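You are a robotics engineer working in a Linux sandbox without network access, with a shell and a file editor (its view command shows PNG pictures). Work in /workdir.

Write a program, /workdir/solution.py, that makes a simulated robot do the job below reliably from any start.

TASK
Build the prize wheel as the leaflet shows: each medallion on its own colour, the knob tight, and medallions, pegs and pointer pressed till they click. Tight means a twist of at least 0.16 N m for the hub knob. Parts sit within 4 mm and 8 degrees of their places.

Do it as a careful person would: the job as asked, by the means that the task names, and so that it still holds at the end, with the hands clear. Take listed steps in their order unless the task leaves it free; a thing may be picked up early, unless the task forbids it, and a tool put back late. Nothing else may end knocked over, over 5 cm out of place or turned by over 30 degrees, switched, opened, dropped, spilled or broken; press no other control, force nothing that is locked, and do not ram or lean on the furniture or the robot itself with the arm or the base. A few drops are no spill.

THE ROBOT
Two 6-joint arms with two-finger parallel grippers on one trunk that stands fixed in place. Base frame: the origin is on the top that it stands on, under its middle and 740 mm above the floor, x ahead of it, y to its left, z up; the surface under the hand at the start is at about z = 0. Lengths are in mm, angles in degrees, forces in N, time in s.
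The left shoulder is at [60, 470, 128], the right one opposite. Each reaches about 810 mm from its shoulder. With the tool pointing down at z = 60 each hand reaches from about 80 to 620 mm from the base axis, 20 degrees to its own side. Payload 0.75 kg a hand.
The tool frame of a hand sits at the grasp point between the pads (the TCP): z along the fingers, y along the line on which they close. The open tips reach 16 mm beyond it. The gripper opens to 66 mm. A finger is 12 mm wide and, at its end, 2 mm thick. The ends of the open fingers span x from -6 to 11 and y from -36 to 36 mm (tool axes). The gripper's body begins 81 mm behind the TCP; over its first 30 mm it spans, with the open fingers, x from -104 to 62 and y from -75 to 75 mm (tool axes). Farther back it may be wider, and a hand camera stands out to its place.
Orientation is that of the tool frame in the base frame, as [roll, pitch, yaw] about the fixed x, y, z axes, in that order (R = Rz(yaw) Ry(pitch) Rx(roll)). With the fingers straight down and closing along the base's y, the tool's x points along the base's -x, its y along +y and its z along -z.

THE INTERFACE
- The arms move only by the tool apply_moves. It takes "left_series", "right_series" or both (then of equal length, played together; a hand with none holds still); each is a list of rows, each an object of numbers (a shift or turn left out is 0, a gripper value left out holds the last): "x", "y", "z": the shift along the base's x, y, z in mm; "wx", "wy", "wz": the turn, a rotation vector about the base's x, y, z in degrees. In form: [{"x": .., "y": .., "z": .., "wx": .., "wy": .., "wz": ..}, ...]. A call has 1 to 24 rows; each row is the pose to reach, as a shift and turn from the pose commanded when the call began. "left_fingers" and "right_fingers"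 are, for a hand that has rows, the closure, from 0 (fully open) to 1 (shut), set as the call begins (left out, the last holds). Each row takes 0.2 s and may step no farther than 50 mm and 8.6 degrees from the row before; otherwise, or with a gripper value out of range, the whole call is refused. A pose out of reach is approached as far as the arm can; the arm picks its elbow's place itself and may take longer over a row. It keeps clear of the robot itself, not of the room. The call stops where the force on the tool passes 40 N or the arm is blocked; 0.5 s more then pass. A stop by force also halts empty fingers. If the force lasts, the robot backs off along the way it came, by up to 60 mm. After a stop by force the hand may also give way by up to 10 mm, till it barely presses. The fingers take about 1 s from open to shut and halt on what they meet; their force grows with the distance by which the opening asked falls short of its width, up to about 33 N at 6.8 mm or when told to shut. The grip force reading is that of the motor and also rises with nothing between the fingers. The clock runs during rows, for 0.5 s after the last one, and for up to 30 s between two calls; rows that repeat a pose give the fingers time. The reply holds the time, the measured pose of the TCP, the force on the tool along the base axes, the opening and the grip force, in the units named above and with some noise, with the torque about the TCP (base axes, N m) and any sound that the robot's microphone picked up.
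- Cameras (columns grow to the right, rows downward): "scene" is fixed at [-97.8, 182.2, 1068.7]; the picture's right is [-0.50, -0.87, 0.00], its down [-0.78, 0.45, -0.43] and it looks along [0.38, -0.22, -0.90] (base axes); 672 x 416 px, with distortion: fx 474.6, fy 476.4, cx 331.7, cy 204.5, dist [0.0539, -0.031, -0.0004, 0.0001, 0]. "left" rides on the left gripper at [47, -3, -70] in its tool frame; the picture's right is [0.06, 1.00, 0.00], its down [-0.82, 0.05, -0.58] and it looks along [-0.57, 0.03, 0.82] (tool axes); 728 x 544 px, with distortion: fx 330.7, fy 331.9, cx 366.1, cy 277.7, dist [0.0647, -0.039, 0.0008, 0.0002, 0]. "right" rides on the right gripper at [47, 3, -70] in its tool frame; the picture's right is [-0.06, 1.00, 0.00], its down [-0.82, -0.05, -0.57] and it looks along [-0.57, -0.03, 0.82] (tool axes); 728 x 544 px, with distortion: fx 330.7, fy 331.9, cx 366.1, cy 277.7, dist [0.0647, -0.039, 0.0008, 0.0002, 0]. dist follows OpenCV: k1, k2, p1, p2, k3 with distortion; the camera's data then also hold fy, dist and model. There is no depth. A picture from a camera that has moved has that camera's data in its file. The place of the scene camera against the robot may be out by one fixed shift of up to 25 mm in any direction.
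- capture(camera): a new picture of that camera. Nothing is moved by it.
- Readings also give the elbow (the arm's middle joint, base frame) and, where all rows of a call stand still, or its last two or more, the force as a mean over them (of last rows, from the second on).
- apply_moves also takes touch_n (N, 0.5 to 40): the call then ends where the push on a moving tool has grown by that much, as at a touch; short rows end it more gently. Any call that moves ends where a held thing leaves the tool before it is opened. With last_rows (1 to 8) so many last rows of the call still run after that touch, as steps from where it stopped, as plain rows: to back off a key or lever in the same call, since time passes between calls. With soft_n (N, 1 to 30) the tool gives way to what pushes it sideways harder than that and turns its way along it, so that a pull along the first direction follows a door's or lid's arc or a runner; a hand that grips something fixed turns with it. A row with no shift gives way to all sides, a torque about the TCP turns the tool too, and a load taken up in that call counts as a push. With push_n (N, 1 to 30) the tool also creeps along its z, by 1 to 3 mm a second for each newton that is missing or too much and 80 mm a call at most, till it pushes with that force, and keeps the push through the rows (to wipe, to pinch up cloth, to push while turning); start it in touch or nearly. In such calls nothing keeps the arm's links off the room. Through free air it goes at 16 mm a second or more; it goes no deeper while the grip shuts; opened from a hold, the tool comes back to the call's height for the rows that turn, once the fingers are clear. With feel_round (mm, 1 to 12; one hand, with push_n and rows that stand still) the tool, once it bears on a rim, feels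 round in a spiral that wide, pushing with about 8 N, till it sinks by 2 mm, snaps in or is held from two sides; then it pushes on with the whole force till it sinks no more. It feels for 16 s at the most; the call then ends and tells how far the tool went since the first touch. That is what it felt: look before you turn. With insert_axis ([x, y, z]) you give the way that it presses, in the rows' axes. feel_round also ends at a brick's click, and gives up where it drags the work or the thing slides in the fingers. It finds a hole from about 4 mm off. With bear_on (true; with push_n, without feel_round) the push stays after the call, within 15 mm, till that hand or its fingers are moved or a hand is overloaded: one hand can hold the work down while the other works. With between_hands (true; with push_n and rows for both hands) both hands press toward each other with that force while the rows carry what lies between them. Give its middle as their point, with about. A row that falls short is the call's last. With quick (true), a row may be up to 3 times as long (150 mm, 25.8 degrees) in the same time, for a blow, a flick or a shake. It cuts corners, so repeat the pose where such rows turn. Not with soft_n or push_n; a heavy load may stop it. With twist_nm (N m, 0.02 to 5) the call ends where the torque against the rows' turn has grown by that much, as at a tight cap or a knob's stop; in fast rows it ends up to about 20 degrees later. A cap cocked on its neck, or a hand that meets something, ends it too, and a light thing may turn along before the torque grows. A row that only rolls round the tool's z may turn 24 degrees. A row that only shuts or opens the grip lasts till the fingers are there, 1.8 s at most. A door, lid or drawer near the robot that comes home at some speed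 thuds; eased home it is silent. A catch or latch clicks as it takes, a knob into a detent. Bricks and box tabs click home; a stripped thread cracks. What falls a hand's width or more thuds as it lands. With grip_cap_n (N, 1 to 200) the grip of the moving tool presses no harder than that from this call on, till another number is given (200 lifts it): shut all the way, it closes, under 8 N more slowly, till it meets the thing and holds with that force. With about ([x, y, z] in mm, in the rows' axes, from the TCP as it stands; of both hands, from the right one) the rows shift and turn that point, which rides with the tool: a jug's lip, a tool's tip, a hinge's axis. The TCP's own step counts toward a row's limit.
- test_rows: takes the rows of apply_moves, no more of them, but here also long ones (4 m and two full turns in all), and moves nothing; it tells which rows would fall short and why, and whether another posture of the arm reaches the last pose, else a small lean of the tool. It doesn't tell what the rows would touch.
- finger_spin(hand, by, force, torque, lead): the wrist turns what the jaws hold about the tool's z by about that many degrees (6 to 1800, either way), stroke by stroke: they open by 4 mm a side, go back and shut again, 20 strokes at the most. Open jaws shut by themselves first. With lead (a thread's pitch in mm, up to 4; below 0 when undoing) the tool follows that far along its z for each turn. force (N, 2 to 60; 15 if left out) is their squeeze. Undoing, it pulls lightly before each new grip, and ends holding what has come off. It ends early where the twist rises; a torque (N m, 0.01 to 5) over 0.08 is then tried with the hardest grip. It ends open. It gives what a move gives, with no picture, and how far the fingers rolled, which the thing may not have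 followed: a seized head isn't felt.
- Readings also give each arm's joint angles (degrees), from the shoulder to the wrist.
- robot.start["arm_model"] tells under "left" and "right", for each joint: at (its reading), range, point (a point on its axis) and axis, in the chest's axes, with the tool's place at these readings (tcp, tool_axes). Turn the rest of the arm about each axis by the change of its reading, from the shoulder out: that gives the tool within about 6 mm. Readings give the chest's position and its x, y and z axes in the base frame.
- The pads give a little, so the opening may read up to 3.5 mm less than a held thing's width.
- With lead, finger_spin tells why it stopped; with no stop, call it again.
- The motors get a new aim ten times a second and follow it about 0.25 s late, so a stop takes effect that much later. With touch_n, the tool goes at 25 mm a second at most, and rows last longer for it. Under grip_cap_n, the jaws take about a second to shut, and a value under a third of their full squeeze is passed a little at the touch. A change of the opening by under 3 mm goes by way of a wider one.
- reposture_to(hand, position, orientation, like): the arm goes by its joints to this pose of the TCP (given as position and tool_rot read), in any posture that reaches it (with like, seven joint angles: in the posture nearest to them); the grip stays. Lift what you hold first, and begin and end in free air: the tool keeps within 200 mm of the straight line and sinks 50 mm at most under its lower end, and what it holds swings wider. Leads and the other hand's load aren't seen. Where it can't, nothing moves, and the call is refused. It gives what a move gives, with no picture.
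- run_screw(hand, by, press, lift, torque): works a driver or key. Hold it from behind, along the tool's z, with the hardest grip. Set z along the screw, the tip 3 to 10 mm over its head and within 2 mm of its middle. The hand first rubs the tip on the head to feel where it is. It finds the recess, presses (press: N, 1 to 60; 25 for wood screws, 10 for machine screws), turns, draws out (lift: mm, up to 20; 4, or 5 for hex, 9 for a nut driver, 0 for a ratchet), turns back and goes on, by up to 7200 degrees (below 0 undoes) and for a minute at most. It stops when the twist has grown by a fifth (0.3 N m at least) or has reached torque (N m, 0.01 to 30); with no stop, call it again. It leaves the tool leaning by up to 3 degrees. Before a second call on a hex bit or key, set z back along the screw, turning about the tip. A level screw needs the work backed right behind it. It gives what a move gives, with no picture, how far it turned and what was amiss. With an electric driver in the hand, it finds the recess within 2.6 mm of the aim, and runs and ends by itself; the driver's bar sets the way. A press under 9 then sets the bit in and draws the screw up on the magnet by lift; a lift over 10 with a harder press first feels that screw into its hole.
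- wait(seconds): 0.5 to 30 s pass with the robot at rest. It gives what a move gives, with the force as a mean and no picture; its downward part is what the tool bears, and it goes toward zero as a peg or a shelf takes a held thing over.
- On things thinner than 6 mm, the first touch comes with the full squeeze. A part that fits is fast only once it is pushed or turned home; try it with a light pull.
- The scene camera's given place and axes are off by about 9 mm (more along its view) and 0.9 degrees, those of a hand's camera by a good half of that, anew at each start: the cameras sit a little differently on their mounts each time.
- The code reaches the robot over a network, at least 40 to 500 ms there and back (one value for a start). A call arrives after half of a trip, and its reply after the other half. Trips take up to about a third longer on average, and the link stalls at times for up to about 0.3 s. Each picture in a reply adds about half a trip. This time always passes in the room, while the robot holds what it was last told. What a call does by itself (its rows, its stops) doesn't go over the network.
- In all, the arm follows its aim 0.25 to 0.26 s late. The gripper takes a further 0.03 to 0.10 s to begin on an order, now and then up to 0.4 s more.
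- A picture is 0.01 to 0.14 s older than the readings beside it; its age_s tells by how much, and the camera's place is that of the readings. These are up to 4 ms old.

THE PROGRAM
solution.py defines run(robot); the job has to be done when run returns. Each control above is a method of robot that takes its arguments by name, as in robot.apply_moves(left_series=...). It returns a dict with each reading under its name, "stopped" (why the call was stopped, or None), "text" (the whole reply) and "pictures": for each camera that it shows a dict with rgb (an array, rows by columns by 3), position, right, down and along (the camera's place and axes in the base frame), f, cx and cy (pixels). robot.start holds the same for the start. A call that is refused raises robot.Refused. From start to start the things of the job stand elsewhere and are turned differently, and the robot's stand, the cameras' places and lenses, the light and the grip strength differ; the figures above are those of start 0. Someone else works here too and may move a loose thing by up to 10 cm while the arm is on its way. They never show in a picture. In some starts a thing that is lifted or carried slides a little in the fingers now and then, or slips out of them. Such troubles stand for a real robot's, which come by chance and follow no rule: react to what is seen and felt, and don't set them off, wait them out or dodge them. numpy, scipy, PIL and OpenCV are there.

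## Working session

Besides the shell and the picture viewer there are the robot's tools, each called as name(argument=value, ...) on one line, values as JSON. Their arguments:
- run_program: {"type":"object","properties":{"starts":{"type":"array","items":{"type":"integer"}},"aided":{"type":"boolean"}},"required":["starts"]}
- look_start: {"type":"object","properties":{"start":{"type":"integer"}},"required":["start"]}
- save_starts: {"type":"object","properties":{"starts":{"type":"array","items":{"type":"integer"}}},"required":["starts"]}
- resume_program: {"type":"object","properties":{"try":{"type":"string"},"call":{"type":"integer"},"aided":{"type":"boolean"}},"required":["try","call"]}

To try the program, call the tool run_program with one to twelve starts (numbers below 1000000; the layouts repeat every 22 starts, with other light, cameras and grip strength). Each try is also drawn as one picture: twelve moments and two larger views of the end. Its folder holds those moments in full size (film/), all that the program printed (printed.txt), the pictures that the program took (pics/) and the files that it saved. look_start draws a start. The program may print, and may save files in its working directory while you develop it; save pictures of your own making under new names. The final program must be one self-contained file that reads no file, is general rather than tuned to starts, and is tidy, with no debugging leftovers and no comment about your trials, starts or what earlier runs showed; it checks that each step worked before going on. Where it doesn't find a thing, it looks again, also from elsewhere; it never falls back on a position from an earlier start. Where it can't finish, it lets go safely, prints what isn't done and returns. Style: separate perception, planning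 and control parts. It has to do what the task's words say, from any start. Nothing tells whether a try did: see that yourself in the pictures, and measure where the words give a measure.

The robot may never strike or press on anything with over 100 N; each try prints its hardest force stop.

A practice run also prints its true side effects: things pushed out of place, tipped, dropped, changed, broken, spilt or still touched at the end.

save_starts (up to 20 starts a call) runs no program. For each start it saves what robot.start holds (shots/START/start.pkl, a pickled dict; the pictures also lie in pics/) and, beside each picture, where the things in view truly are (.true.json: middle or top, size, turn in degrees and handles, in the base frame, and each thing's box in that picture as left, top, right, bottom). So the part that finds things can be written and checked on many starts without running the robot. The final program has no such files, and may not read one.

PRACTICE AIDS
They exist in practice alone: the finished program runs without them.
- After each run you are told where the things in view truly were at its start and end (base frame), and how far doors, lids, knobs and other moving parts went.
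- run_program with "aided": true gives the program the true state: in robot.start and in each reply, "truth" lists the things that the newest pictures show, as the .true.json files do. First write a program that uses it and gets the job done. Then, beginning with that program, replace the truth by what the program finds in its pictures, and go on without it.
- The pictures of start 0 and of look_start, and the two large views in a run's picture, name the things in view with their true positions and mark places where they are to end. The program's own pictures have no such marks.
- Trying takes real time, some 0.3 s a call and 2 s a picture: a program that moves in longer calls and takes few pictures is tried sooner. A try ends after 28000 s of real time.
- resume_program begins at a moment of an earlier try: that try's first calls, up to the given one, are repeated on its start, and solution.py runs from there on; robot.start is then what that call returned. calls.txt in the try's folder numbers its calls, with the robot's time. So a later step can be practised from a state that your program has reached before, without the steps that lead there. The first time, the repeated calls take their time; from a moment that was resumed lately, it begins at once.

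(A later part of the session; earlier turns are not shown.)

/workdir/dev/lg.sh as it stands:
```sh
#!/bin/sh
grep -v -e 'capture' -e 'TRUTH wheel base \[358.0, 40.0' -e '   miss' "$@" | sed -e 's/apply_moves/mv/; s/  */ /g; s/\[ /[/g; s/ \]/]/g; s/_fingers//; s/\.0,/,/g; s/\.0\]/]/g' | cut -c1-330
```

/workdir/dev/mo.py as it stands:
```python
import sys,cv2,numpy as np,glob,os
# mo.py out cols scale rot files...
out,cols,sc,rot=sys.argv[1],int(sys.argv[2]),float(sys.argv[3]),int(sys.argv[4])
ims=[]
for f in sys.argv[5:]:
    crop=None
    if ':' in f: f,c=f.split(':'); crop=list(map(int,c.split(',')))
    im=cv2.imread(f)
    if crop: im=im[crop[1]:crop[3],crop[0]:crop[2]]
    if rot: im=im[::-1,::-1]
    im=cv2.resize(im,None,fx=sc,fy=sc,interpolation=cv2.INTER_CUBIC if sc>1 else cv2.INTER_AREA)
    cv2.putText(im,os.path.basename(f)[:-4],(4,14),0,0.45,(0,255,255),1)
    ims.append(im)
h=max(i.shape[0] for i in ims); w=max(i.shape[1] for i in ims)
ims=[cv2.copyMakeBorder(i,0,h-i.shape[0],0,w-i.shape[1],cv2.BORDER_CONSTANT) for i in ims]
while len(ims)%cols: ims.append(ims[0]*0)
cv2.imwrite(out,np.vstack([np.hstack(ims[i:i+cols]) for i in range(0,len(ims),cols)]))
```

resume_program(try="022_start0", call=699, aided=true)

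```text
start 0: the program ran to its end; ended at 1263 s after 48 calls; force stops 0; side effects: wheel peg is still touched; picture: runs/023_start0/film.png
truly, at the start (base frame, mm): wheel base middle [358.0, 40.0, 45.0], turned -90.0 degrees; nylon bearing middle [386.0, -299.0, 10.0], turned 112.0 degrees; prize wheel middle [373.0, 316.0, 20.0], turned -60.0 degrees; long spacer middle [495.0, 57.0, 29.0], turned -103.0 degrees; red medallion middle [165.0, -375.0, 11.0], turned -103.0 degrees; yellow medallion middle [366.0, -188.0, 15.0], turned -4.0 degrees; green medallion middle [407.0, -472.0, 11.0], turned 142.0 degrees; blue medallion middle [275.0, -468.0, 11.0], turned 102.0 degrees; white medallion middle [347.0, -471.0, 11.0], turned -126.0 degrees; hub knob middle [156.0, -165.0, 9.0], turned -68.0 degrees; black medallion middle [190.0, -267.0, 11.0], turned 89.0 degrees; brass peg middle [500.0, 141.0, 15.0], turned -75.0 degrees; brass peg middle [189.0, -424.0, 15.0], turned -10.0 degrees; brass peg middle [152.0, -117.0, 15.0], turned 141.0 degrees; brass peg middle [448.0, -316.0, 19.0], turned 136.0 degrees; brass peg middle [516.0, -355.0, 15.0], turned -59.0 degrees
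truly, at the end (base frame, mm): wheel base middle [361.0, 37.0, 45.0], turned -90.0 degrees; prize wheel middle [360.0, 58.0, 50.0], turned -111.0 degrees; long spacer middle [495.0, 57.0, 29.0], turned -103.0 degrees; red medallion middle [165.0, -375.0, 11.0], turned -103.0 degrees; yellow medallion middle [395.0, 15.0, 53.0], turned -25.0 degrees; green medallion middle [407.0, -472.0, 11.0], turned 142.0 degrees; blue medallion middle [275.0, -468.0, 11.0], turned 102.0 degrees; white medallion middle [347.0, -471.0, 11.0], turned -126.0 degrees; hub knob middle [361.0, 57.0, 76.0], turned -144.0 degrees; black medallion middle [190.0, -267.0, 11.0], turned 89.0 degrees; brass peg middle [500.0, 141.0, 15.0], turned -75.0 degrees; brass peg middle [189.0, -424.0, 15.0], turned -10.0 degrees; brass peg middle [152.0, -117.0, 15.0], turned 141.0 degrees; brass peg middle [296.0, 6.0, 58.0], turned 139.0 degrees; brass peg middle [240.0, -55.0, 81.0], turned 83.0 degrees; brass peg middle [332.0, -425.0, 15.0], turned 98.0 degrees
calls 747 real 141 robot 83
```

```bash
cd /workdir && dev/lg.sh runs/023_start0/log.txt | grep -v -e settle -e 'mv [a-z]* \(8\|9\|1.\|2.\) {} ' -e 'T medal' | sed 's/tq [^]]*]//' | tail -42; python3 dev/mo.py out/a.png 7 0.9 0 $(for f in runs/023_start0/pics/*right.png; do echo $f:240,50,490,350; done | tail -14)
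```

```text
#719 mv right 1 {'grip_cap_n': 8, 'right': 1.0} t 1226.8 [198.9 -24.8 18.4] f [-1. -3.4 -0.7]  op 11.2 7.6 
#720 mv right 2 {} t 1228.0 [199. -24.7 18.4] f [-1.4 -4.1 0.2]  op 11.2 7.8 
 tip [197.54 -26.69 4.74]
 T peg [199, -27, 6] yaw 61 tilt 90 [-1, 13]
#722 mv right 4 {} t 1230.2 [199. -24.9 56.3] f [-0.3 -0.9 -6.2]  op 11.2 7.4 
 tip [197.39 -27.06 43.01]
 T peg [199, -27, 44] yaw 61 tilt 90 [37, 51]
CHECKPOINT 723 lying held
#724 mv right 6 {} t 1233.0 [246.7 -50.5 51.4] f [3.9 11.1 -2.1]  op 11.2 7.5 
 tip [249.25 -55.91 37.3]
 T peg [250, -55, 38] yaw 87 tilt 70 [26, 50]
#728 mv right 4 {} t 1240.0 [246.1 -50.9 48.5] f [1.7 0.8 2.8]  op 11.2 7.9 
 tip [250.06 -55.24 34.09]
 T peg [251, -55, 35] yaw 87 tilt 70 [23, 47]
#730 mv right 4 {} t 1242.3 [246.4 -50.5 44.2] f [1.5 0.8 4.]  op 11.2 7.8 
 tip [250.46 -54.96 30.17]
 T peg [251, -55, 31] yaw 86 tilt 70 [19, 43]
#732 mv right 4 {} t 1244.6 [245.3 -50.7 39.9] f [2. 1.5 3.2]  op 11.2 7.8 
 tip [249.31 -54.67 25.67]
 T peg [250, -55, 27] yaw 86 tilt 70 [15, 39]
#734 mv right 3 {} t 1246.6 [246. -49. 39.6] f [-3. -11.1 2.1]  op 11.2 7.3 
 tip [250.34 -53.1 25.43]
 T peg [251, -53, 27] yaw 87 tilt 70 [15, 39]
#736 mv right 5 {} t 1249.3 [245. -48.3 36.7] f [0.8 2.2 5.1]  op 11.3 7.9 
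 tip [248.92 -52.85 22.57]
 T peg [296, 6, 58] yaw 139 tilt 3 [43, 74]
 T peg [249, -52, 25] yaw 83 tilt 59 [11, 39]
#738 mv right 4 {} t 1251.6 [245.3 -48.7 36.9] f [-3.8 -5.7 3.2]  op 11.2 7.6 
 tip [249.29 -52.78 22.94]
 T peg [250, -52, 26] yaw 84 tilt 59 [12, 40]
#740 mv right 4 {} t 1253.9 [245.2 -48.4 36.7] f [-3.5 -2.9 6.5]  op 11.2 8.0 
 tip [249.33 -52.48 22.69]
 T peg [250, -52, 25] yaw 84 tilt 58 [12, 39]
#742 mv right 4 {} t 1256.1 [245.1 -48.3 36.6] f [-3.8 -5.6 6.9]  op 11.2 8.1 
 tip [249.18 -52.27 22.63]
 T peg [250, -52, 25] yaw 84 tilt 58 [11, 39]
#744 mv right 4 {} t 1258.4 [235.1 -52.1 42.] f [4.1 10.9 -2.6]  op 11.2 7.8 
#745 mv right 4 {'grip_cap_n': 200, 'right': 1.0} t 1260.1 [234.6 -52.7 41.6] f [3.9 10.5 -2.6]  op 10.6 33.0 
#746 mv right 4 {} t 1261.7 [235.4 -50.4 92.7] f [-0.6 0.1 -5.8]  op 10.6 33.0 
 tip [239.16 -54.87 78.85]
 T peg [240, -55, 81] yaw 83 tilt 58 [67, 95]
CHECKPOINT 747 pivoted
```

View /workdir/out/a.png

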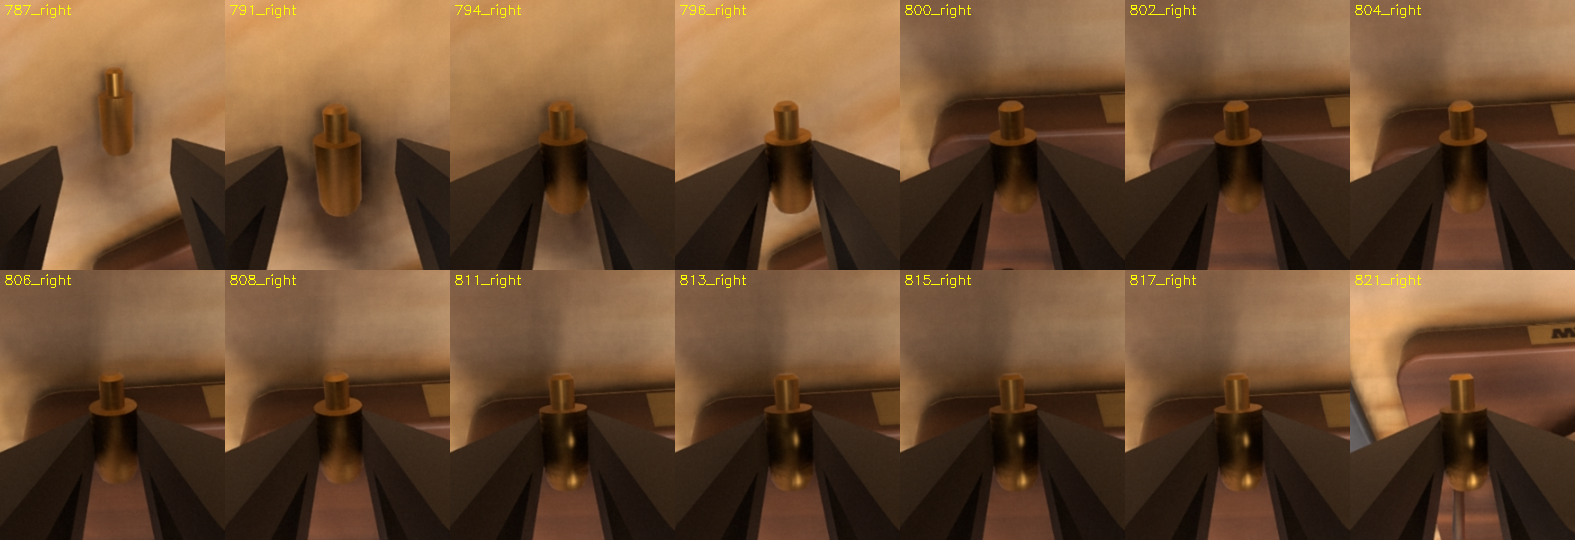

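```bash
cd /workdir; ls; ls dev src runs; wc -l src/*.py dev/*.py; cat src/a_geometry.py src/b_kinematics.py
```

```text
dev
out
pics
runs
shots
solution.py
src
start0
dev:
an1.py
an2.py
an3.py
an4.py
an5.py
an6.py
an7.py
an8.py
an9.py
b1.py
b2.py
b3.py
build.sh
col1.py
col2.py
env.py
hook.py
lab.py
lg.sh
lib0.py
mo.py
mont.py
mont2.py
plot.py
t1.py
t2.py
t3.py
vis0.py
vis1.py
x1.py
x2.py
x3.py
x4.py

runs:
003_start0
004_start0
004_start14
004_start5
005_start21
005_start5
006_start1
006_start10
006_start12
006_start17
006_start19
006_start2
006_start6
006_start9
007_start2
008_start2
008_start5
009_start5
010_start0
010_start5
011_start0
012_start0
013_start0
014_start0
015_start0
016_start0
017_start0
018_start0
019_start0
020_start0
021_start0
022_start0
023_start0

src:
a_geometry.py
b_kinematics.py
c_shapes.py
d_vision.py
f_planning.py
g_control.py
h_job.py
    98 src/a_geometry.py
    90 src/b_kinematics.py
   159 src/c_shapes.py
   305 src/d_vision.py
   162 src/f_planning.py
   123 src/g_control.py
    73 src/h_job.py
    18 dev/an1.py
    10 dev/an2.py
    30 dev/an3.py
    21 dev/an4.py
    11 dev/an5.py
    43 dev/an6.py
    12 dev/an7.py
    24 dev/an8.py
    76 dev/an9.py
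    29 dev/b1.py
    39 dev/b2.py
     2 dev/b3.py
    25 dev/col1.py
    17 dev/col2.py
    38 dev/env.py
    62 dev/hook.py
    31 dev/lab.py
    66 dev/lib0.py
    17 dev/mo.py
    11 dev/mont.py
    12 dev/mont2.py
    12 dev/plot.py
    15 dev/t1.py
    25 dev/t2.py
    28 dev/t3.py
   151 dev/vis0.py
   105 dev/vis1.py
     7 dev/x1.py
    20 dev/x2.py
    12 dev/x3.py
    11 dev/x4.py
  1990 total
import itertools
from dataclasses import dataclass, field
from functools import cached_property

import cv2
import numpy as np
from scipy.linalg import block_diag
from scipy.ndimage import gaussian_filter1d, maximum_filter
from scipy.spatial.transform import Rotation

# =============================================================================================
# Geometry. Lengths are in mm, angles in degrees, poses are 4 x 4 matrices.
# =============================================================================================

UP = np.array([0.0, 0.0, 1.0])


def rot(vector):
    return cv2.Rodrigues(np.radians(np.array(vector, float)))[0]


def rotvec(matrix):
    return Rotation.from_matrix(matrix[:3, :3]).as_rotvec(degrees=True)


def pose(position=(0, 0, 0), axes=None):
    result = np.eye(4)
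    result[:3, 3] = position
    if axes is not None:
        result[:3, :3] = axes
    return result


def nudge(vector):
    """The pose made of a shift (first three numbers) and a rotation vector (last three)."""
    return pose(vector[:3], rot(vector[3:]))


def inverse(frame):
    return pose(-frame[:3, :3].T @ frame[:3, 3], frame[:3, :3].T)


def carry(frame, points):
    return np.asarray(points, float) @ frame[:3, :3].T + frame[:3, 3]


def shifted(frame, shift):
    return pose(frame[:3, 3] + shift, frame[:3, :3])


def turned(frame, turn, about):
    """The frame after a turn (rotation vector) about a point, both in the parent's axes."""
    return pose(about, rot(turn)) @ pose(-np.asarray(about, float)) @ frame


def gap(goal, frame):
    """Shift and turn, in the parent's axes, that lead from the frame to the goal."""
    return np.r_[goal[:3, 3] - frame[:3, 3], rotvec(goal[:3, :3] @ frame[:3, :3].T)]


def length(vectors):
    return np.linalg.norm(vectors, axis=-1)


def unit(vectors):
    return vectors / (length(vectors)[..., None] + 1e-12)


def polar(radius, angle, z=0.0):
    return np.array([radius * np.cos(np.radians(angle)), radius * np.sin(np.radians(angle)), z])


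def heading(vector):
    return np.degrees(np.arctan2(vector[1], vector[0]))


def wrap(angle, period=360):
    return (angle + period / 2) % period - period / 2


def swing(source, target):
    """The shortest turn that takes one direction to another."""
    axis = np.cross(source, target)
    return unit(axis) * np.degrees(np.arctan2(length(axis), np.dot(source, target)))


def level(position, yaw=0.0):
    return pose(position, rot([0, 0, yaw]))


def spokes(count):
    angles = np.arange(count) * 2 * np.pi / count
    return np.c_[np.cos(angles), np.sin(angles), np.zeros(count)]


def lathe(*profile, at=(0, 0, 0)):
    """Corner points of a convex solid of revolution, given as (radius, height) pairs."""
    return np.vstack([spokes(32) * radius + UP * z for radius, z in profile]) + at


def offset(frame, other):
    """The nudge that leads from a frame to another."""
    relative = inverse(frame) @ other
    return np.r_[relative[:3, 3], rotvec(relative)]


def transfer(source, target):
    """The matrix that turns a small nudge of one frame into that of a frame fixed to it."""
    relative = inverse(target) @ source
    axes = relative[:3, :3]
    lever = np.radians(np.cross(relative[:3, 3], axes.T).T)
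    return np.block([[axes, lever], [np.zeros((3, 3)), axes]])


def grid(xs, ys, z=0.0):
    return np.stack(np.meshgrid(xs, ys, [z], indexing="ij"), -1).reshape(-1, 3)


def hand_axes(yaw, lean=0.0):
    """Tool axes with the fingers down, facing `yaw`, their tips leaning ahead by `lean`."""
    return rot([0, 0, yaw]) @ rot([0, 180 - lean, 0])


class Linkage:
    """Kinematics of one arm. Joint angles are signed alike for both arms."""

    MOVING = [0, 1, 3, 4, 5, 6]

    def __init__(self, model, chest):
        points = np.array(model["point"])[self.MOVING]
        axes = np.array(model["axis"])[self.MOVING]
        upper, fore, hand = points[2] - points[1], points[4] - points[2], model["tcp"] - points[4]
        self.shoulder = points[1] + chest
        self.upper, self.fore, self.hand = length(np.array([upper, fore, hand]))
        self.signs = np.sign([axes[0, 2], 1, 1, axes[3] @ fore, 1, axes[5] @ hand])
        self.crank = swing(UP, upper) @ axes[1] - model["at"][1]
        self.low, self.high = np.array(model["range"])[self.MOVING].T

    def chain(self, joints):
        """The tool's pose, a point on each joint's axis, and those axes."""
        waist = rot([0, 0, joints[0]])
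        elbow = self.shoulder + waist @ rot([0, joints[1] + self.crank, 0])[:, 2] * self.upper
        fore = waist @ rot([0, joints[1] + joints[2] - 90, 0]) @ rot([joints[3], 0, 0])
        wrist = elbow + fore[:, 0] * self.fore
        tool = fore @ rot([0, joints[4] + 90, 0]) @ rot([0, 0, joints[5]])
        points = np.array([self.shoulder, self.shoulder, elbow, wrist, wrist, wrist])
        axes = np.array([UP, waist[:, 1], waist[:, 1], fore[:, 0], fore[:, 1], tool[:, 2]])
        return pose(wrist + tool[:, 2] * self.hand, tool), points, axes

    def tool(self, joints):
        return self.chain(joints)[0]

    def jacobian(self, joints):
        """The nudge of the tool for one degree of each joint."""
        tool, points, axes = self.chain(joints)
        shifts = np.radians(np.cross(axes, tool[:3, 3] - points))
        return np.hstack([shifts @ tool[:3, :3], axes @ tool[:3, :3]]).T

    def burden(self, joints):
        """How much the arm's weight loads each joint; about 1 in a middling posture."""
        tool, points, axes = self.chain(joints)
        shares = np.array([[0, 0, 1], [.3, .5, .2], [0, .75, .25], [0, 0, 1], [0, 0, 1], [0, 0, 1]])
        centres = shares @ np.array([points[2], points[3], tool[:3, 3]])
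        return -np.cross(axes, centres - points)[:, 2] / 300

    def solve(self, tool, roll=0.0, margin=0.0):
        """Joint angles for a tool pose, with the forearm rolled nearest to `roll`, or None."""
        wrist = tool[:3, 3] - tool[:3, 2] * self.hand - self.shoulder
        span = length(wrist)
        if not 60 < span < self.upper + self.fore - 1 - margin:
            return None
        inner = np.arccos((self.upper ** 2 + span ** 2 - self.fore ** 2) / (2 * self.upper * span))
        outer = np.arccos((self.fore ** 2 + span ** 2 - self.upper ** 2) / (2 * self.fore * span))
        upper, fore = np.degrees(np.arccos(wrist[2] / span) + np.array([-inner, outer]))
        rest = rot([0, 90 - fore, 0]) @ rot([0, 0, -heading(wrist)]) @ tool[:3, :3]
        twist, spin = heading([-rest[2, 2], rest[1, 2]]), heading([-rest[0, 0], rest[0, 1]])
        bend = np.degrees(np.arccos(np.clip(rest[0, 2], -1, 1)))
        if abs(twist - roll) > 90:
            twist, bend, spin = wrap(twist + 180), -bend, wrap(spin + 180)
        joints = np.array([heading(wrist), upper - self.crank, fore - upper + self.crank,
                           twist, bend, spin])
        inside = np.all((joints > self.low + margin) & (joints < self.high - margin))
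        return joints if inside else None

    def sharpen(self, joints, tool):
        """Rough joint angles, mended so that they give the tool's pose."""
        jacobian, miss = self.jacobian(joints), offset(self.tool(joints), tool)
        return joints + np.linalg.solve(jacobian.T @ jacobian + np.eye(6) / 100, jacobian.T @ miss)
```

```bash
cd /workdir; cat src/c_shapes.py src/d_vision.py
```

```text
# =============================================================================================
# Shapes: what the kit's pieces and the robot's fingers look like.
# =============================================================================================

# Tones (see `tone`) less the tone of the table's wood.
TONES = {"wood": (0, 0, 0), "brown": (.11, .15, -.22), "grey": (-.21, .38, -.25),
         "red": (.87, .26, -.24), "yellow": (-.06, -.6, -.05), "green": (-.8, -.14, -.3),
         "blue": (-.6, .95, -.22), "white": (-.17, .3, .1), "black": (-.1, .3, -.5)}
SECTORS = ["red", "yellow", "green", "blue", "white", "black"]

WIDE_OPEN = 66.0
PAD, TIP = 3.3, 16.0  # tool x of the middle of the fingers, tool z of their ends
REST = np.array([0.0, -30, 112, 0, 98, 0])  # a folded posture with the hand high

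AXLE, AXLE_TOP = np.array([-20.0, 0, 22]), 76
POST, POST_TOP = np.array([103.0, 0, 22]), 91


def slab(half_x, half_y, corner, *heights):
    """Corner points of a plate with rounded corners."""
    arcs = spokes(32) @ rot([0, 0, 1e-3])
    ring = arcs * corner + np.sign(arcs) * [half_x - corner, half_y - corner, 0]
    return np.vstack([ring * [1, side, 1] + UP * z for z in heights for side in (1, -1)])


def silhouette(corners, eye, toward, count):
    """Points along the outline of a convex solid, with directions along it and out of it."""
    local = (corners - eye) @ rot(swing(UP, toward))
    flat = (local[:, :2] / local[:, 2:]).astype(np.float32)
    ring = corners[cv2.convexHull(flat, returnPoints=False)[:, 0]]
    sides = np.roll(ring, -1, 0) - ring
    ends = np.cumsum(length(sides))
    places = (np.arange(count) + 0.5) * ends[-1] / count
    index = np.searchsorted(ends, places)
    along = unit(sides)[index]
    points = (ring + sides)[index] + along * (places - ends[index])[:, None]
    out = unit(np.cross(along, points - eye))
    return points, along, out * np.sign(np.sum(out * (points - corners.mean(0)), 1))[:, None]


@dataclass
class Edges:
    """Points on a shape's edges. `paint` is the colour inside them, None for 'darker'."""
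    points: np.ndarray
    along: np.ndarray
    out: np.ndarray
    width: np.ndarray = 3.0
    paint: np.ndarray = None


class Plate:
    """A flat thing that is darker than the table: the base or the parts tray."""

    def __init__(self, half_x, half_y, corner, heights, colour):
        self.size, self.corner = np.array([half_x, half_y, max(heights)]), corner
        self.corners = slab(half_x, half_y, corner, *heights)
        square = spokes(32) / np.abs(spokes(32)).max(1, keepdims=True)
        self.patches = [(square * (self.size + margin) + UP * self.size[2] * share, name)
                        for margin, share, name in [(-60, 1, colour), (-28, 1, colour),
                                                    (-8, 1, colour), (10, .5, "wood"),
                                                    (22, .5, "wood")]]

    def edges(self, view, frame, fine):
        return Edges(*silhouette(self.corners, carry(inverse(frame), view.eye), UP, 200))


class Leaflet:
    """The leaflet on its stand. Its frame lies at the middle of its foot; it leans back along x."""

    HALF_WIDTH, HEIGHT, LEAN = 210, 300, 30

    def __init__(self):
        self.slope = rot([0, self.LEAN - 90, 0])
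        self.corners = grid((0, self.HEIGHT), (-self.HALF_WIDTH, self.HALF_WIDTH)) @ self.slope.T
        across = np.linspace(-1, 1, 15) * (self.HALF_WIDTH - 9)
        margins = np.vstack([grid([9, 20], across), grid(range(30, 300, 30), across[[0, -1]])])
        around = np.vstack([grid([-10, -25], across), grid([5], across[[0, -1]] * 1.15)])
        self.patches = [(margins @ self.slope.T, "white"), (around, "wood")]

    def edges(self, view, frame, fine):
        outline = silhouette(self.corners, carry(inverse(frame), view.eye), self.slope[:, 2], 200)
        return Edges(*outline, paint=view.colour(carry(frame, self.patches[0][0]))[None])


class Fingers:
    """The outline of both fingers as the hand's camera sees it, in the tool frame."""

    OUTLINE = np.array([[18.4, 150, -34], [18.4, 24.3, -34], [14.7, 15.7, -15], [8.67, 1.53, 16],
                        [8.67, 0, 16], [-1.27, -.05, 16], [-19.96, 5.14, -35.2], [-36.5, 9.8, -80],
                        [-36.5, 200, -80]])

    def __init__(self, opening):
        self.sides = [(self.OUTLINE + [0, opening / 2, 0]) * [1, side, 1] for side in (1, -1)]

    def edges(self, view, frame, fine):
        rows = []
        for corners, side in zip(self.sides, (1, -1)):
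            for first, count, out in ((2, 20, side), (4, 12, -side), (5, 20, -side)):
                run = corners[first + 1] - corners[first]
                rows += [(corners[first] + share * run, unit(run), (0, out, 0))
                         for share in np.linspace(.08, .92, count)]
        return Edges(*np.array(rows).transpose(1, 0, 2))


class Wheel:
    """The wheel's painted face, rings and sockets. Its x axis runs through the red sector."""

    RADIUS, FACE, PAINTED = 92.0, 8.2, 91.0
    RING_AT, RING_INNER, RING_OUTER, RING_TOP = 55.5, 13.85, 16.6, 14.7
    SOCKET_AT, SOCKET_INNER, SOCKET_OUTER, SOCKET_TOP = 82.8, 3.4, 6.5, 16.2
    HUB, HUB_TOP = 16.5, 31.7

    def __init__(self):
        spots = [(28, 0), (33, 14), (33, -14), (48, 24), (48, -24), (62, 23), (62, -23),
                 (73, 17), (73, -17), (81, 12), (81, -12), (83, 20), (83, -20)]
        self.patches = [(np.array([polar(r, 60 * k + a, self.FACE) for r, a in spots]), name)
                        for k, name in enumerate(SECTORS)]
        self.rings = [polar(self.RING_AT, 60 * k, self.RING_TOP) for k in range(6)]
        self.sockets = [polar(self.SOCKET_AT, 60 * k + 30, self.SOCKET_TOP) for k in range(6)]
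        self.uprights = [(UP * (self.HUB_TOP - 3), 18)] + [(s - 2 * UP, 8.5) for s in self.sockets]

    def outlines(self, eye, fine):
        def circle(centre, radius, count, outward, side, width):
            out = spokes(count)
            points = centre + out * radius
            shown = np.sum((eye - points) * out, 1) * side >= 0
            return np.c_[points, np.cross(UP, out), out * outward, np.full(count, width)][shown]

        yield circle(UP * self.FACE, self.PAINTED, 120, 1, 0, 6)
        yield circle(UP * self.HUB_TOP, self.HUB, 36, -1, -1, 4)
        for k, side in itertools.product(range(6), (1, -1)):
            along, out = polar(1, 30 + 60 * k), polar(side, 120 + 60 * k)
            yield np.array([np.r_[along * r + UP * self.FACE - out / 2, along, out, 4]
                            for r in np.linspace(22, 72, 14)])
        for ring in self.rings:
            yield circle(ring, self.RING_OUTER, 28, -1, -1, 2)
            yield circle(ring, self.RING_INNER, 28, 1, 1, 2)

    def edges(self, view, frame, fine):
        eye = carry(inverse(frame), view.eye)
        rows = np.vstack(list(self.outlines(eye, fine)))
        for top, radius in self.uprights:
            sight, apart = eye - rows[:, :3], top - rows[:, :3]
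            limit = np.clip(apart[:, 2] / sight[:, 2], 0, 1)
            share = np.sum((apart * sight)[:, :2], 1) / np.sum(sight[:, :2] ** 2, 1)
            passing = length((apart - sight * np.clip(share, 0, limit)[:, None])[:, :2])
            rows = rows[(passing > radius) | (limit == 0)]
        inside = rows[:, :3] - rows[:, 6:9] - eye
        beneath = eye + inside * (self.FACE - eye[2]) / inside[:, 2:]
        paints = np.array([view.colour(carry(frame, spots)) for spots, _ in self.patches])
        sector = np.round(heading(beneath.T) / 60).astype(int) % 6
        return Edges(rows[:, :3], rows[:, 3:6], rows[:, 6:9], rows[:, 9], paints[sector])


WHEEL, LEAFLET = Wheel(), Leaflet()
BASE = Plate(125, 105, 16, (1, 21.5), "brown")
TRAY = Plate(144, 114, 8.5, (1, 12), "grey")


# =============================================================================================
# Perception, first part: pictures, and fitting shapes to them.
# =============================================================================================

def tone(rgb):
    """Redness, blueness and brightness, as logarithms, so that light and cast are offsets."""
    logs = np.log(np.asarray(rgb, np.float32) + 10)
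    return logs @ np.array([[1, 0, .15], [-1, -1, .15], [0, 1, .15]], np.float32)


def sample(image, pixels, method=cv2.INTER_LINEAR):
    places = np.clip(pixels, -9, 9999).astype(np.float32).reshape(-1, pixels.shape[-2], 2)
    return cv2.remap(image, places, None, method).reshape(pixels.shape[:-1] + image.shape[2:])


class View:
    """A picture freed of distortion, with the pose of its camera."""

    def __init__(self, picture):
        self.focal = np.array([picture["f"], picture.get("fy", picture["f"])])
        self.centre = np.array([picture["cx"], picture["cy"]])
        matrix = np.r_[np.c_[np.diag(self.focal), self.centre], [[0, 0, 1]]]
        rows, columns = picture["rgb"].shape[:2]
        u, v = cv2.initUndistortRectifyMap(matrix, np.array(picture.get("dist", np.zeros(5))),
                                           None, matrix, (columns, rows), cv2.CV_32FC1)
        self.rgb = cv2.remap(picture["rgb"], u, v, cv2.INTER_CUBIC, None, cv2.BORDER_REPLICATE)
        self.clear = ((u > 2) & (v > 2) & (u < columns - 3) & (v < rows - 3)).astype(np.uint8)
        axes = np.array([picture["right"], picture["down"], picture["along"]]).T
        self.pose = pose(picture["position"], Rotation.from_matrix(axes).as_matrix())
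        self.rig = self.joints = None

    @property
    def eye(self):
        return self.pose[:3, 3]

    def project(self, points, camera=None):
        local = carry(inverse(self.pose if camera is None else camera), points)
        return local[..., :2] / np.maximum(local[..., 2:], 1) * self.focal + self.centre

    def shows(self, pixels):
        return sample(self.clear, pixels, cv2.INTER_NEAREST) > 0

    def hide(self, outline, margin):
        corners = [np.clip(self.project(outline), -9000, 9000).astype(np.int32)]
        cv2.fillPoly(self.clear, corners, 0)
        cv2.polylines(self.clear, corners, True, 0, 2 * margin)

    def colour(self, points):
        pixels = self.project(points)
        seen = sample(self.rgb, pixels)[self.shows(pixels)]
        return np.median(seen, 0) if len(seen) else np.zeros(3)

    @cached_property
    def wood(self):
        """The tone of the table, which serves as white balance."""
        tones = tone(self.rgb[::4, ::4][self.clear[::4, ::4] > 0])
        red, blue, bright = tones.T
        woody = tones[(red + blue < -.04) & (blue < -.15) & (red > 0) & (bright > 2)]
        return np.median(np.vstack([woody, np.tile([.22, -.36, 2.3], (100, 1))]), 0)

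    @cached_property
    def labels(self):
        """For each pixel, 1 + the index of the nearest of TONES; 0 where nothing is seen."""
        tones = tone(cv2.blur(self.rgb, (3, 3))) - np.float32(self.wood)
        misfits = [np.square(tones - np.float32(known)) @ np.float32([1, 1, .5])
                   for known in TONES.values()]
        return (np.argmin(misfits, 0) + 1).astype(np.uint8) * self.clear

    def across(self, points, along, out):
        """Pixels of edge points, outward normals there, and pixels per mm along those."""
        pixels = self.project(points)
        normals = unit(self.project(points + .1 * along) - pixels)[:, ::-1] * [1, -1]
        scale = 10 * np.sum((self.project(points + .1 * out) - pixels) * normals, 1)
        return pixels, normals * np.where(scale < 0, -1, 1)[:, None], np.abs(scale)


def search(view, shape, frame, covariance):
    """The pose, within an uncertainty, at which a shape's colours agree best with a picture."""
    chance = np.random.default_rng(0)
    points = np.vstack([spots for spots, _ in shape.patches])
    expected = [list(TONES).index(name) + 1 for spots, name in shape.patches for _ in spots]
    root, best = np.linalg.cholesky(covariance), np.zeros((1, 6))
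    for count, spread in ((3000, 1.2), (800, .4), (600, .25), (600, .15), (600, .08), (600, .04)):
        tries = np.vstack([best, chance.choice(best, count) + chance.normal(0, spread, (count, 6))])
        nudges = tries @ root.T
        turns = Rotation.from_rotvec(nudges[:, 3:], degrees=True).as_matrix()
        moved = points @ turns.transpose(0, 2, 1) + nudges[:, None, :3]
        found = sample(view.labels, view.project(carry(frame, moved)), cv2.INTER_NEAREST)
        scores = np.sum(found == expected, 1) / (np.sum(found > 0, 1) + 8)
        scores -= .002 * np.sum(tries ** 2, 1)
        best = tries[np.argsort(-scores)[:20]]
    return frame @ nudge(root @ best[0]), scores.max()


def step(profiles, window):
    """At each place of each profile, the mean after it less the mean before it."""
    total = np.cumsum(profiles, 1)
    rows, places = np.ogrid[:profiles.shape[0], :profiles.shape[1]]
    window = np.reshape(window, (-1, 1))
    at = [total[rows, np.clip(places + shift, 0, profiles.shape[1] - 1)]
          for shift in (window, 0, -1, -1 - window)]
    return ((at[0] - at[1] - at[2] + at[3]).T / window.T).T


def evidence(view, frame, edges, reach):
    """How much each half pixel across each edge point looks like that edge, from 0 to 1."""
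    axes = frame[:3, :3].T
    pixels, normals, scale = view.across(carry(frame, edges.points), edges.along @ axes,
                                         edges.out @ axes)
    steps = np.arange(-2 * reach - 17, 2 * reach + 18) / 2
    places = pixels[:, None] + normals[:, None] * steps[:, None]
    beside = normals[:, None, ::-1] * [1, -1]
    profiles = np.mean([sample(view.rgb, places + beside * d) for d in (-1, 0, 1)], 0)
    wide = np.clip(scale * edges.width * 2, 3, 16).astype(int)
    if edges.paint is None:
        sharp = np.maximum(step(profiles[..., :2].mean(-1), 2), 0)
        fitting = np.clip(step(np.log(profiles[..., :2].mean(-1) + 10), 4) / .35, 0, 1)
    else:
        sharp = length(step(profiles, 2))
        foreign = np.minimum(length(tone(profiles) - tone(edges.paint)[:, None]) / .3, 1)
        fitting = np.maximum(step(foreign, wide), 0)
    strength = (fitting * sharp / (maximum_filter(sharp, (1, 7)) + 8)) ** 2
    hidden = maximum_filter(~view.shows(places), (1, 7))
    return pixels, normals, np.where(hidden, 0, strength)[:, 17:-17]


@dataclass
class Fit:
    """A fitted pose, what the picture alone tells about it, and how many edge points agree."""
    frame: np.ndarray
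    information: np.ndarray
    matched: float
    share: float


def align(view, shape, guess, covariance, reaches, begin=None):
    """Draws a shape's edges to those in a picture, looking ever less far (pixels) for them."""
    frame, prior = guess if begin is None else begin, np.linalg.inv(covariance)
    for reach in reaches:
        edges = shape.edges(view, frame, reach < 4)
        pixels, normals, strength = evidence(view, frame, edges, reach)
        jacobian = np.array([np.sum((view.project(carry(frame @ nudge(d), edges.points)) - pixels)
                                    * normals, 1) * 100 for d in np.eye(6) / 100]).T
        steps, change = np.arange(-2 * reach, 2 * reach + 1) / 2, np.zeros(6)
        pull = prior @ offset(frame, guess)
        for spread in np.repeat([.6, .4, .28], 4) * reach:
            likely = strength * np.exp(-.5 * ((steps - (jacobian @ change)[:, None]) / spread) ** 2)
            mass = likely.sum(1)
            trust, aim = mass / (mass + .3), likely @ steps / (mass + 1e-9)
            weighted = jacobian.T * trust / (1 + spread) ** 2
            change = np.linalg.solve(weighted @ jacobian + prior, weighted @ aim + pull)
        frame = frame @ nudge(change)
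    return Fit(frame, weighted @ jacobian, trust.sum(), trust.sum() / (view.shows(pixels).sum() + 5))


# =============================================================================================
# Perception, second part: where the cameras and the large things truly are.
# =============================================================================================

def variances(*deviations):
    return np.diag(np.square(np.hstack(deviations)).astype(float))


class SceneRig:
    """The fixed camera. Its unknowns are a nudge of its given pose."""

    def __init__(self, view):
        self.given = view.pose
        self.values, self.deviations = np.zeros(6), np.array([15, 15, 20, .8, .8, .8])

    def camera(self, joints):
        return self.given @ nudge(self.values)

    def sensitivity(self, joints):
        return np.eye(6)


class HandRig:
    """An arm with its camera. Unknown are each joint's offset and give, and the camera's seat."""

    def __init__(self, linkage, mount):
        self.linkage, self.given = linkage, mount
        self.values = np.zeros(18)
        self.deviations = np.array([2.5, 1, 1, 4, 2, 2.5,
                                    .01, .3, .3, .3, .3, .01,
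                                    4, 4, 8, .5, .5, .5])

    @property
    def mount(self):
        return self.given @ nudge(self.values[12:])

    def error(self, joints):
        """The true joint angles less their readings."""
        return self.values[:6] + self.values[6:12] * self.linkage.burden(joints)

    def camera(self, joints):
        """The camera's pose at these readings; without readings, its pose on the tool."""
        if joints is None:
            return self.mount
        return self.linkage.tool(joints + self.error(joints)) @ self.mount

    def sensitivity(self, joints):
        """The nudge of the camera for a unit change of each unknown."""
        if joints is None:
            return np.eye(18)[12:]
        motion = transfer(np.eye(4), self.mount) @ self.linkage.jacobian(joints + self.values[:6])
        return np.hstack([motion, motion * self.linkage.burden(joints), np.eye(6)])


class Landmark:
    """A thing of known shape. Its unknowns are a nudge of a first guess at its pose."""

    def __init__(self, shape, guess, deviations):
        self.shape, self.guess = shape, guess
        self.values, self.deviations = np.zeros(6), np.array(deviations, float)

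    @property
    def frame(self):
        return self.guess @ nudge(self.values)


class Calibration:
    """Finds the unknowns of rigs and landmarks that best explain all sightings."""

    WOBBLE = variances(.4, .4, .4, .1, .1, .1)

    def __init__(self):
        self.slots, self.sightings = {}, []
        self.covariance = np.zeros((0, 0))

    def add(self, unknown):
        first = len(self.covariance)
        self.slots[unknown] = slice(first, first + len(unknown.values))
        self.covariance = block_diag(self.covariance, variances(unknown.deviations))
        return unknown

    def predict(self, rig, joints, landmark):
        """The landmark's pose in the camera's frame, and its nudge for each unknown."""
        relative = inverse(rig.camera(joints)) @ landmark.frame
        jacobian = np.zeros((6, len(self.covariance)))
        jacobian[:, self.slots[landmark]] = np.eye(6)
        jacobian[:, self.slots[rig]] = -transfer(np.eye(4), relative) @ rig.sensitivity(joints)
        return relative, jacobian

    def note(self, view, joints, landmark, fit, wobble):
        relative = inverse(view.pose) @ fit.frame
        information = np.linalg.solve(np.eye(6) + fit.information @ wobble, fit.information)
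        self.sightings.append((view.rig, joints, landmark, relative, information))
        self.solve()
        view.pose = view.rig.camera(view.joints)

    def sight(self, view, landmark):
        """Looks for a landmark about where it should be, and learns from it if it is there."""
        relative, jacobian = self.predict(view.rig, view.joints, landmark)
        lever = transfer(np.eye(4), relative)
        wobble = lever @ self.WOBBLE @ lever.T
        covariance = jacobian @ self.covariance @ jacobian.T + 4 * wobble
        frame = landmark.frame
        if view.shows(view.project(carry(frame, landmark.shape.edges(view, frame, False).points))
                      ).sum() < 60:
            return False
        fits = [align(view, landmark.shape, frame, covariance, (8, 4, 3))]
        doubt = np.sqrt(np.trace(covariance[:3, :3]) + 3 * np.trace(covariance[3:, 3:]))
        if doubt > 5 or fits[0].share < .45:
            begin = search(view, landmark.shape, frame, covariance + 25 * wobble)[0]
            fits += [align(view, landmark.shape, frame, 4 * covariance, reaches, begin)
                     for reaches in ((16, 8, 4, 3), (6, 4, 3))]
        fit = max(fits, key=lambda fit: fit.matched)
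        trace("sight", view, landmark, fit, doubt)  # DEV
        if fit.share < .35 or fit.matched < 30:
            return False
        self.note(view, view.joints, landmark, fit, wobble)
        return True

    def sight_fingers(self, view, opening):
        """Learns how the camera sits on the hand from the fingers in its picture."""
        rig = view.rig
        lever = transfer(rig.mount, np.eye(4))
        covariance = lever @ variances(1.5 * rig.deviations[12:]) @ lever.T
        guess = view.pose @ inverse(rig.given)
        fit = max((align(view, Fingers(opening), guess, covariance, (50, 24, 12, 6, 3),
                         shifted(guess, view.pose[:3, 2] * depth))
                   for depth in (-18, -9, 0, 9, 18)), key=lambda fit: fit.matched)
        trace("fingers", view, fit)  # DEV
        if fit.share > .55:
            tool = self.add(Landmark(None, np.eye(4), [.2, .2, .2, .1, .1, .1]))
            self.note(view, None, tool, fit, np.zeros((6, 6)))
        return fit.share > .55

    def solve(self):
        prior = np.hstack([unknown.deviations for unknown in self.slots]) ** -2.0
        for stage in range(4):
            normal = np.diag(prior)
            pull = -prior * np.hstack([unknown.values for unknown in self.slots])
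            for rig, joints, landmark, seen, information in self.sightings:
                relative, jacobian = self.predict(rig, joints, landmark)
                miss = offset(relative, seen)
                weight = 1 / (1 + miss @ information @ miss / 15) if stage else 1
                normal += weight * jacobian.T @ information @ jacobian
                pull += weight * jacobian.T @ information @ miss
            self.covariance = np.linalg.inv(normal)
            for unknown, slot in self.slots.items():
                unknown.values = unknown.values + self.covariance[slot] @ pull
```

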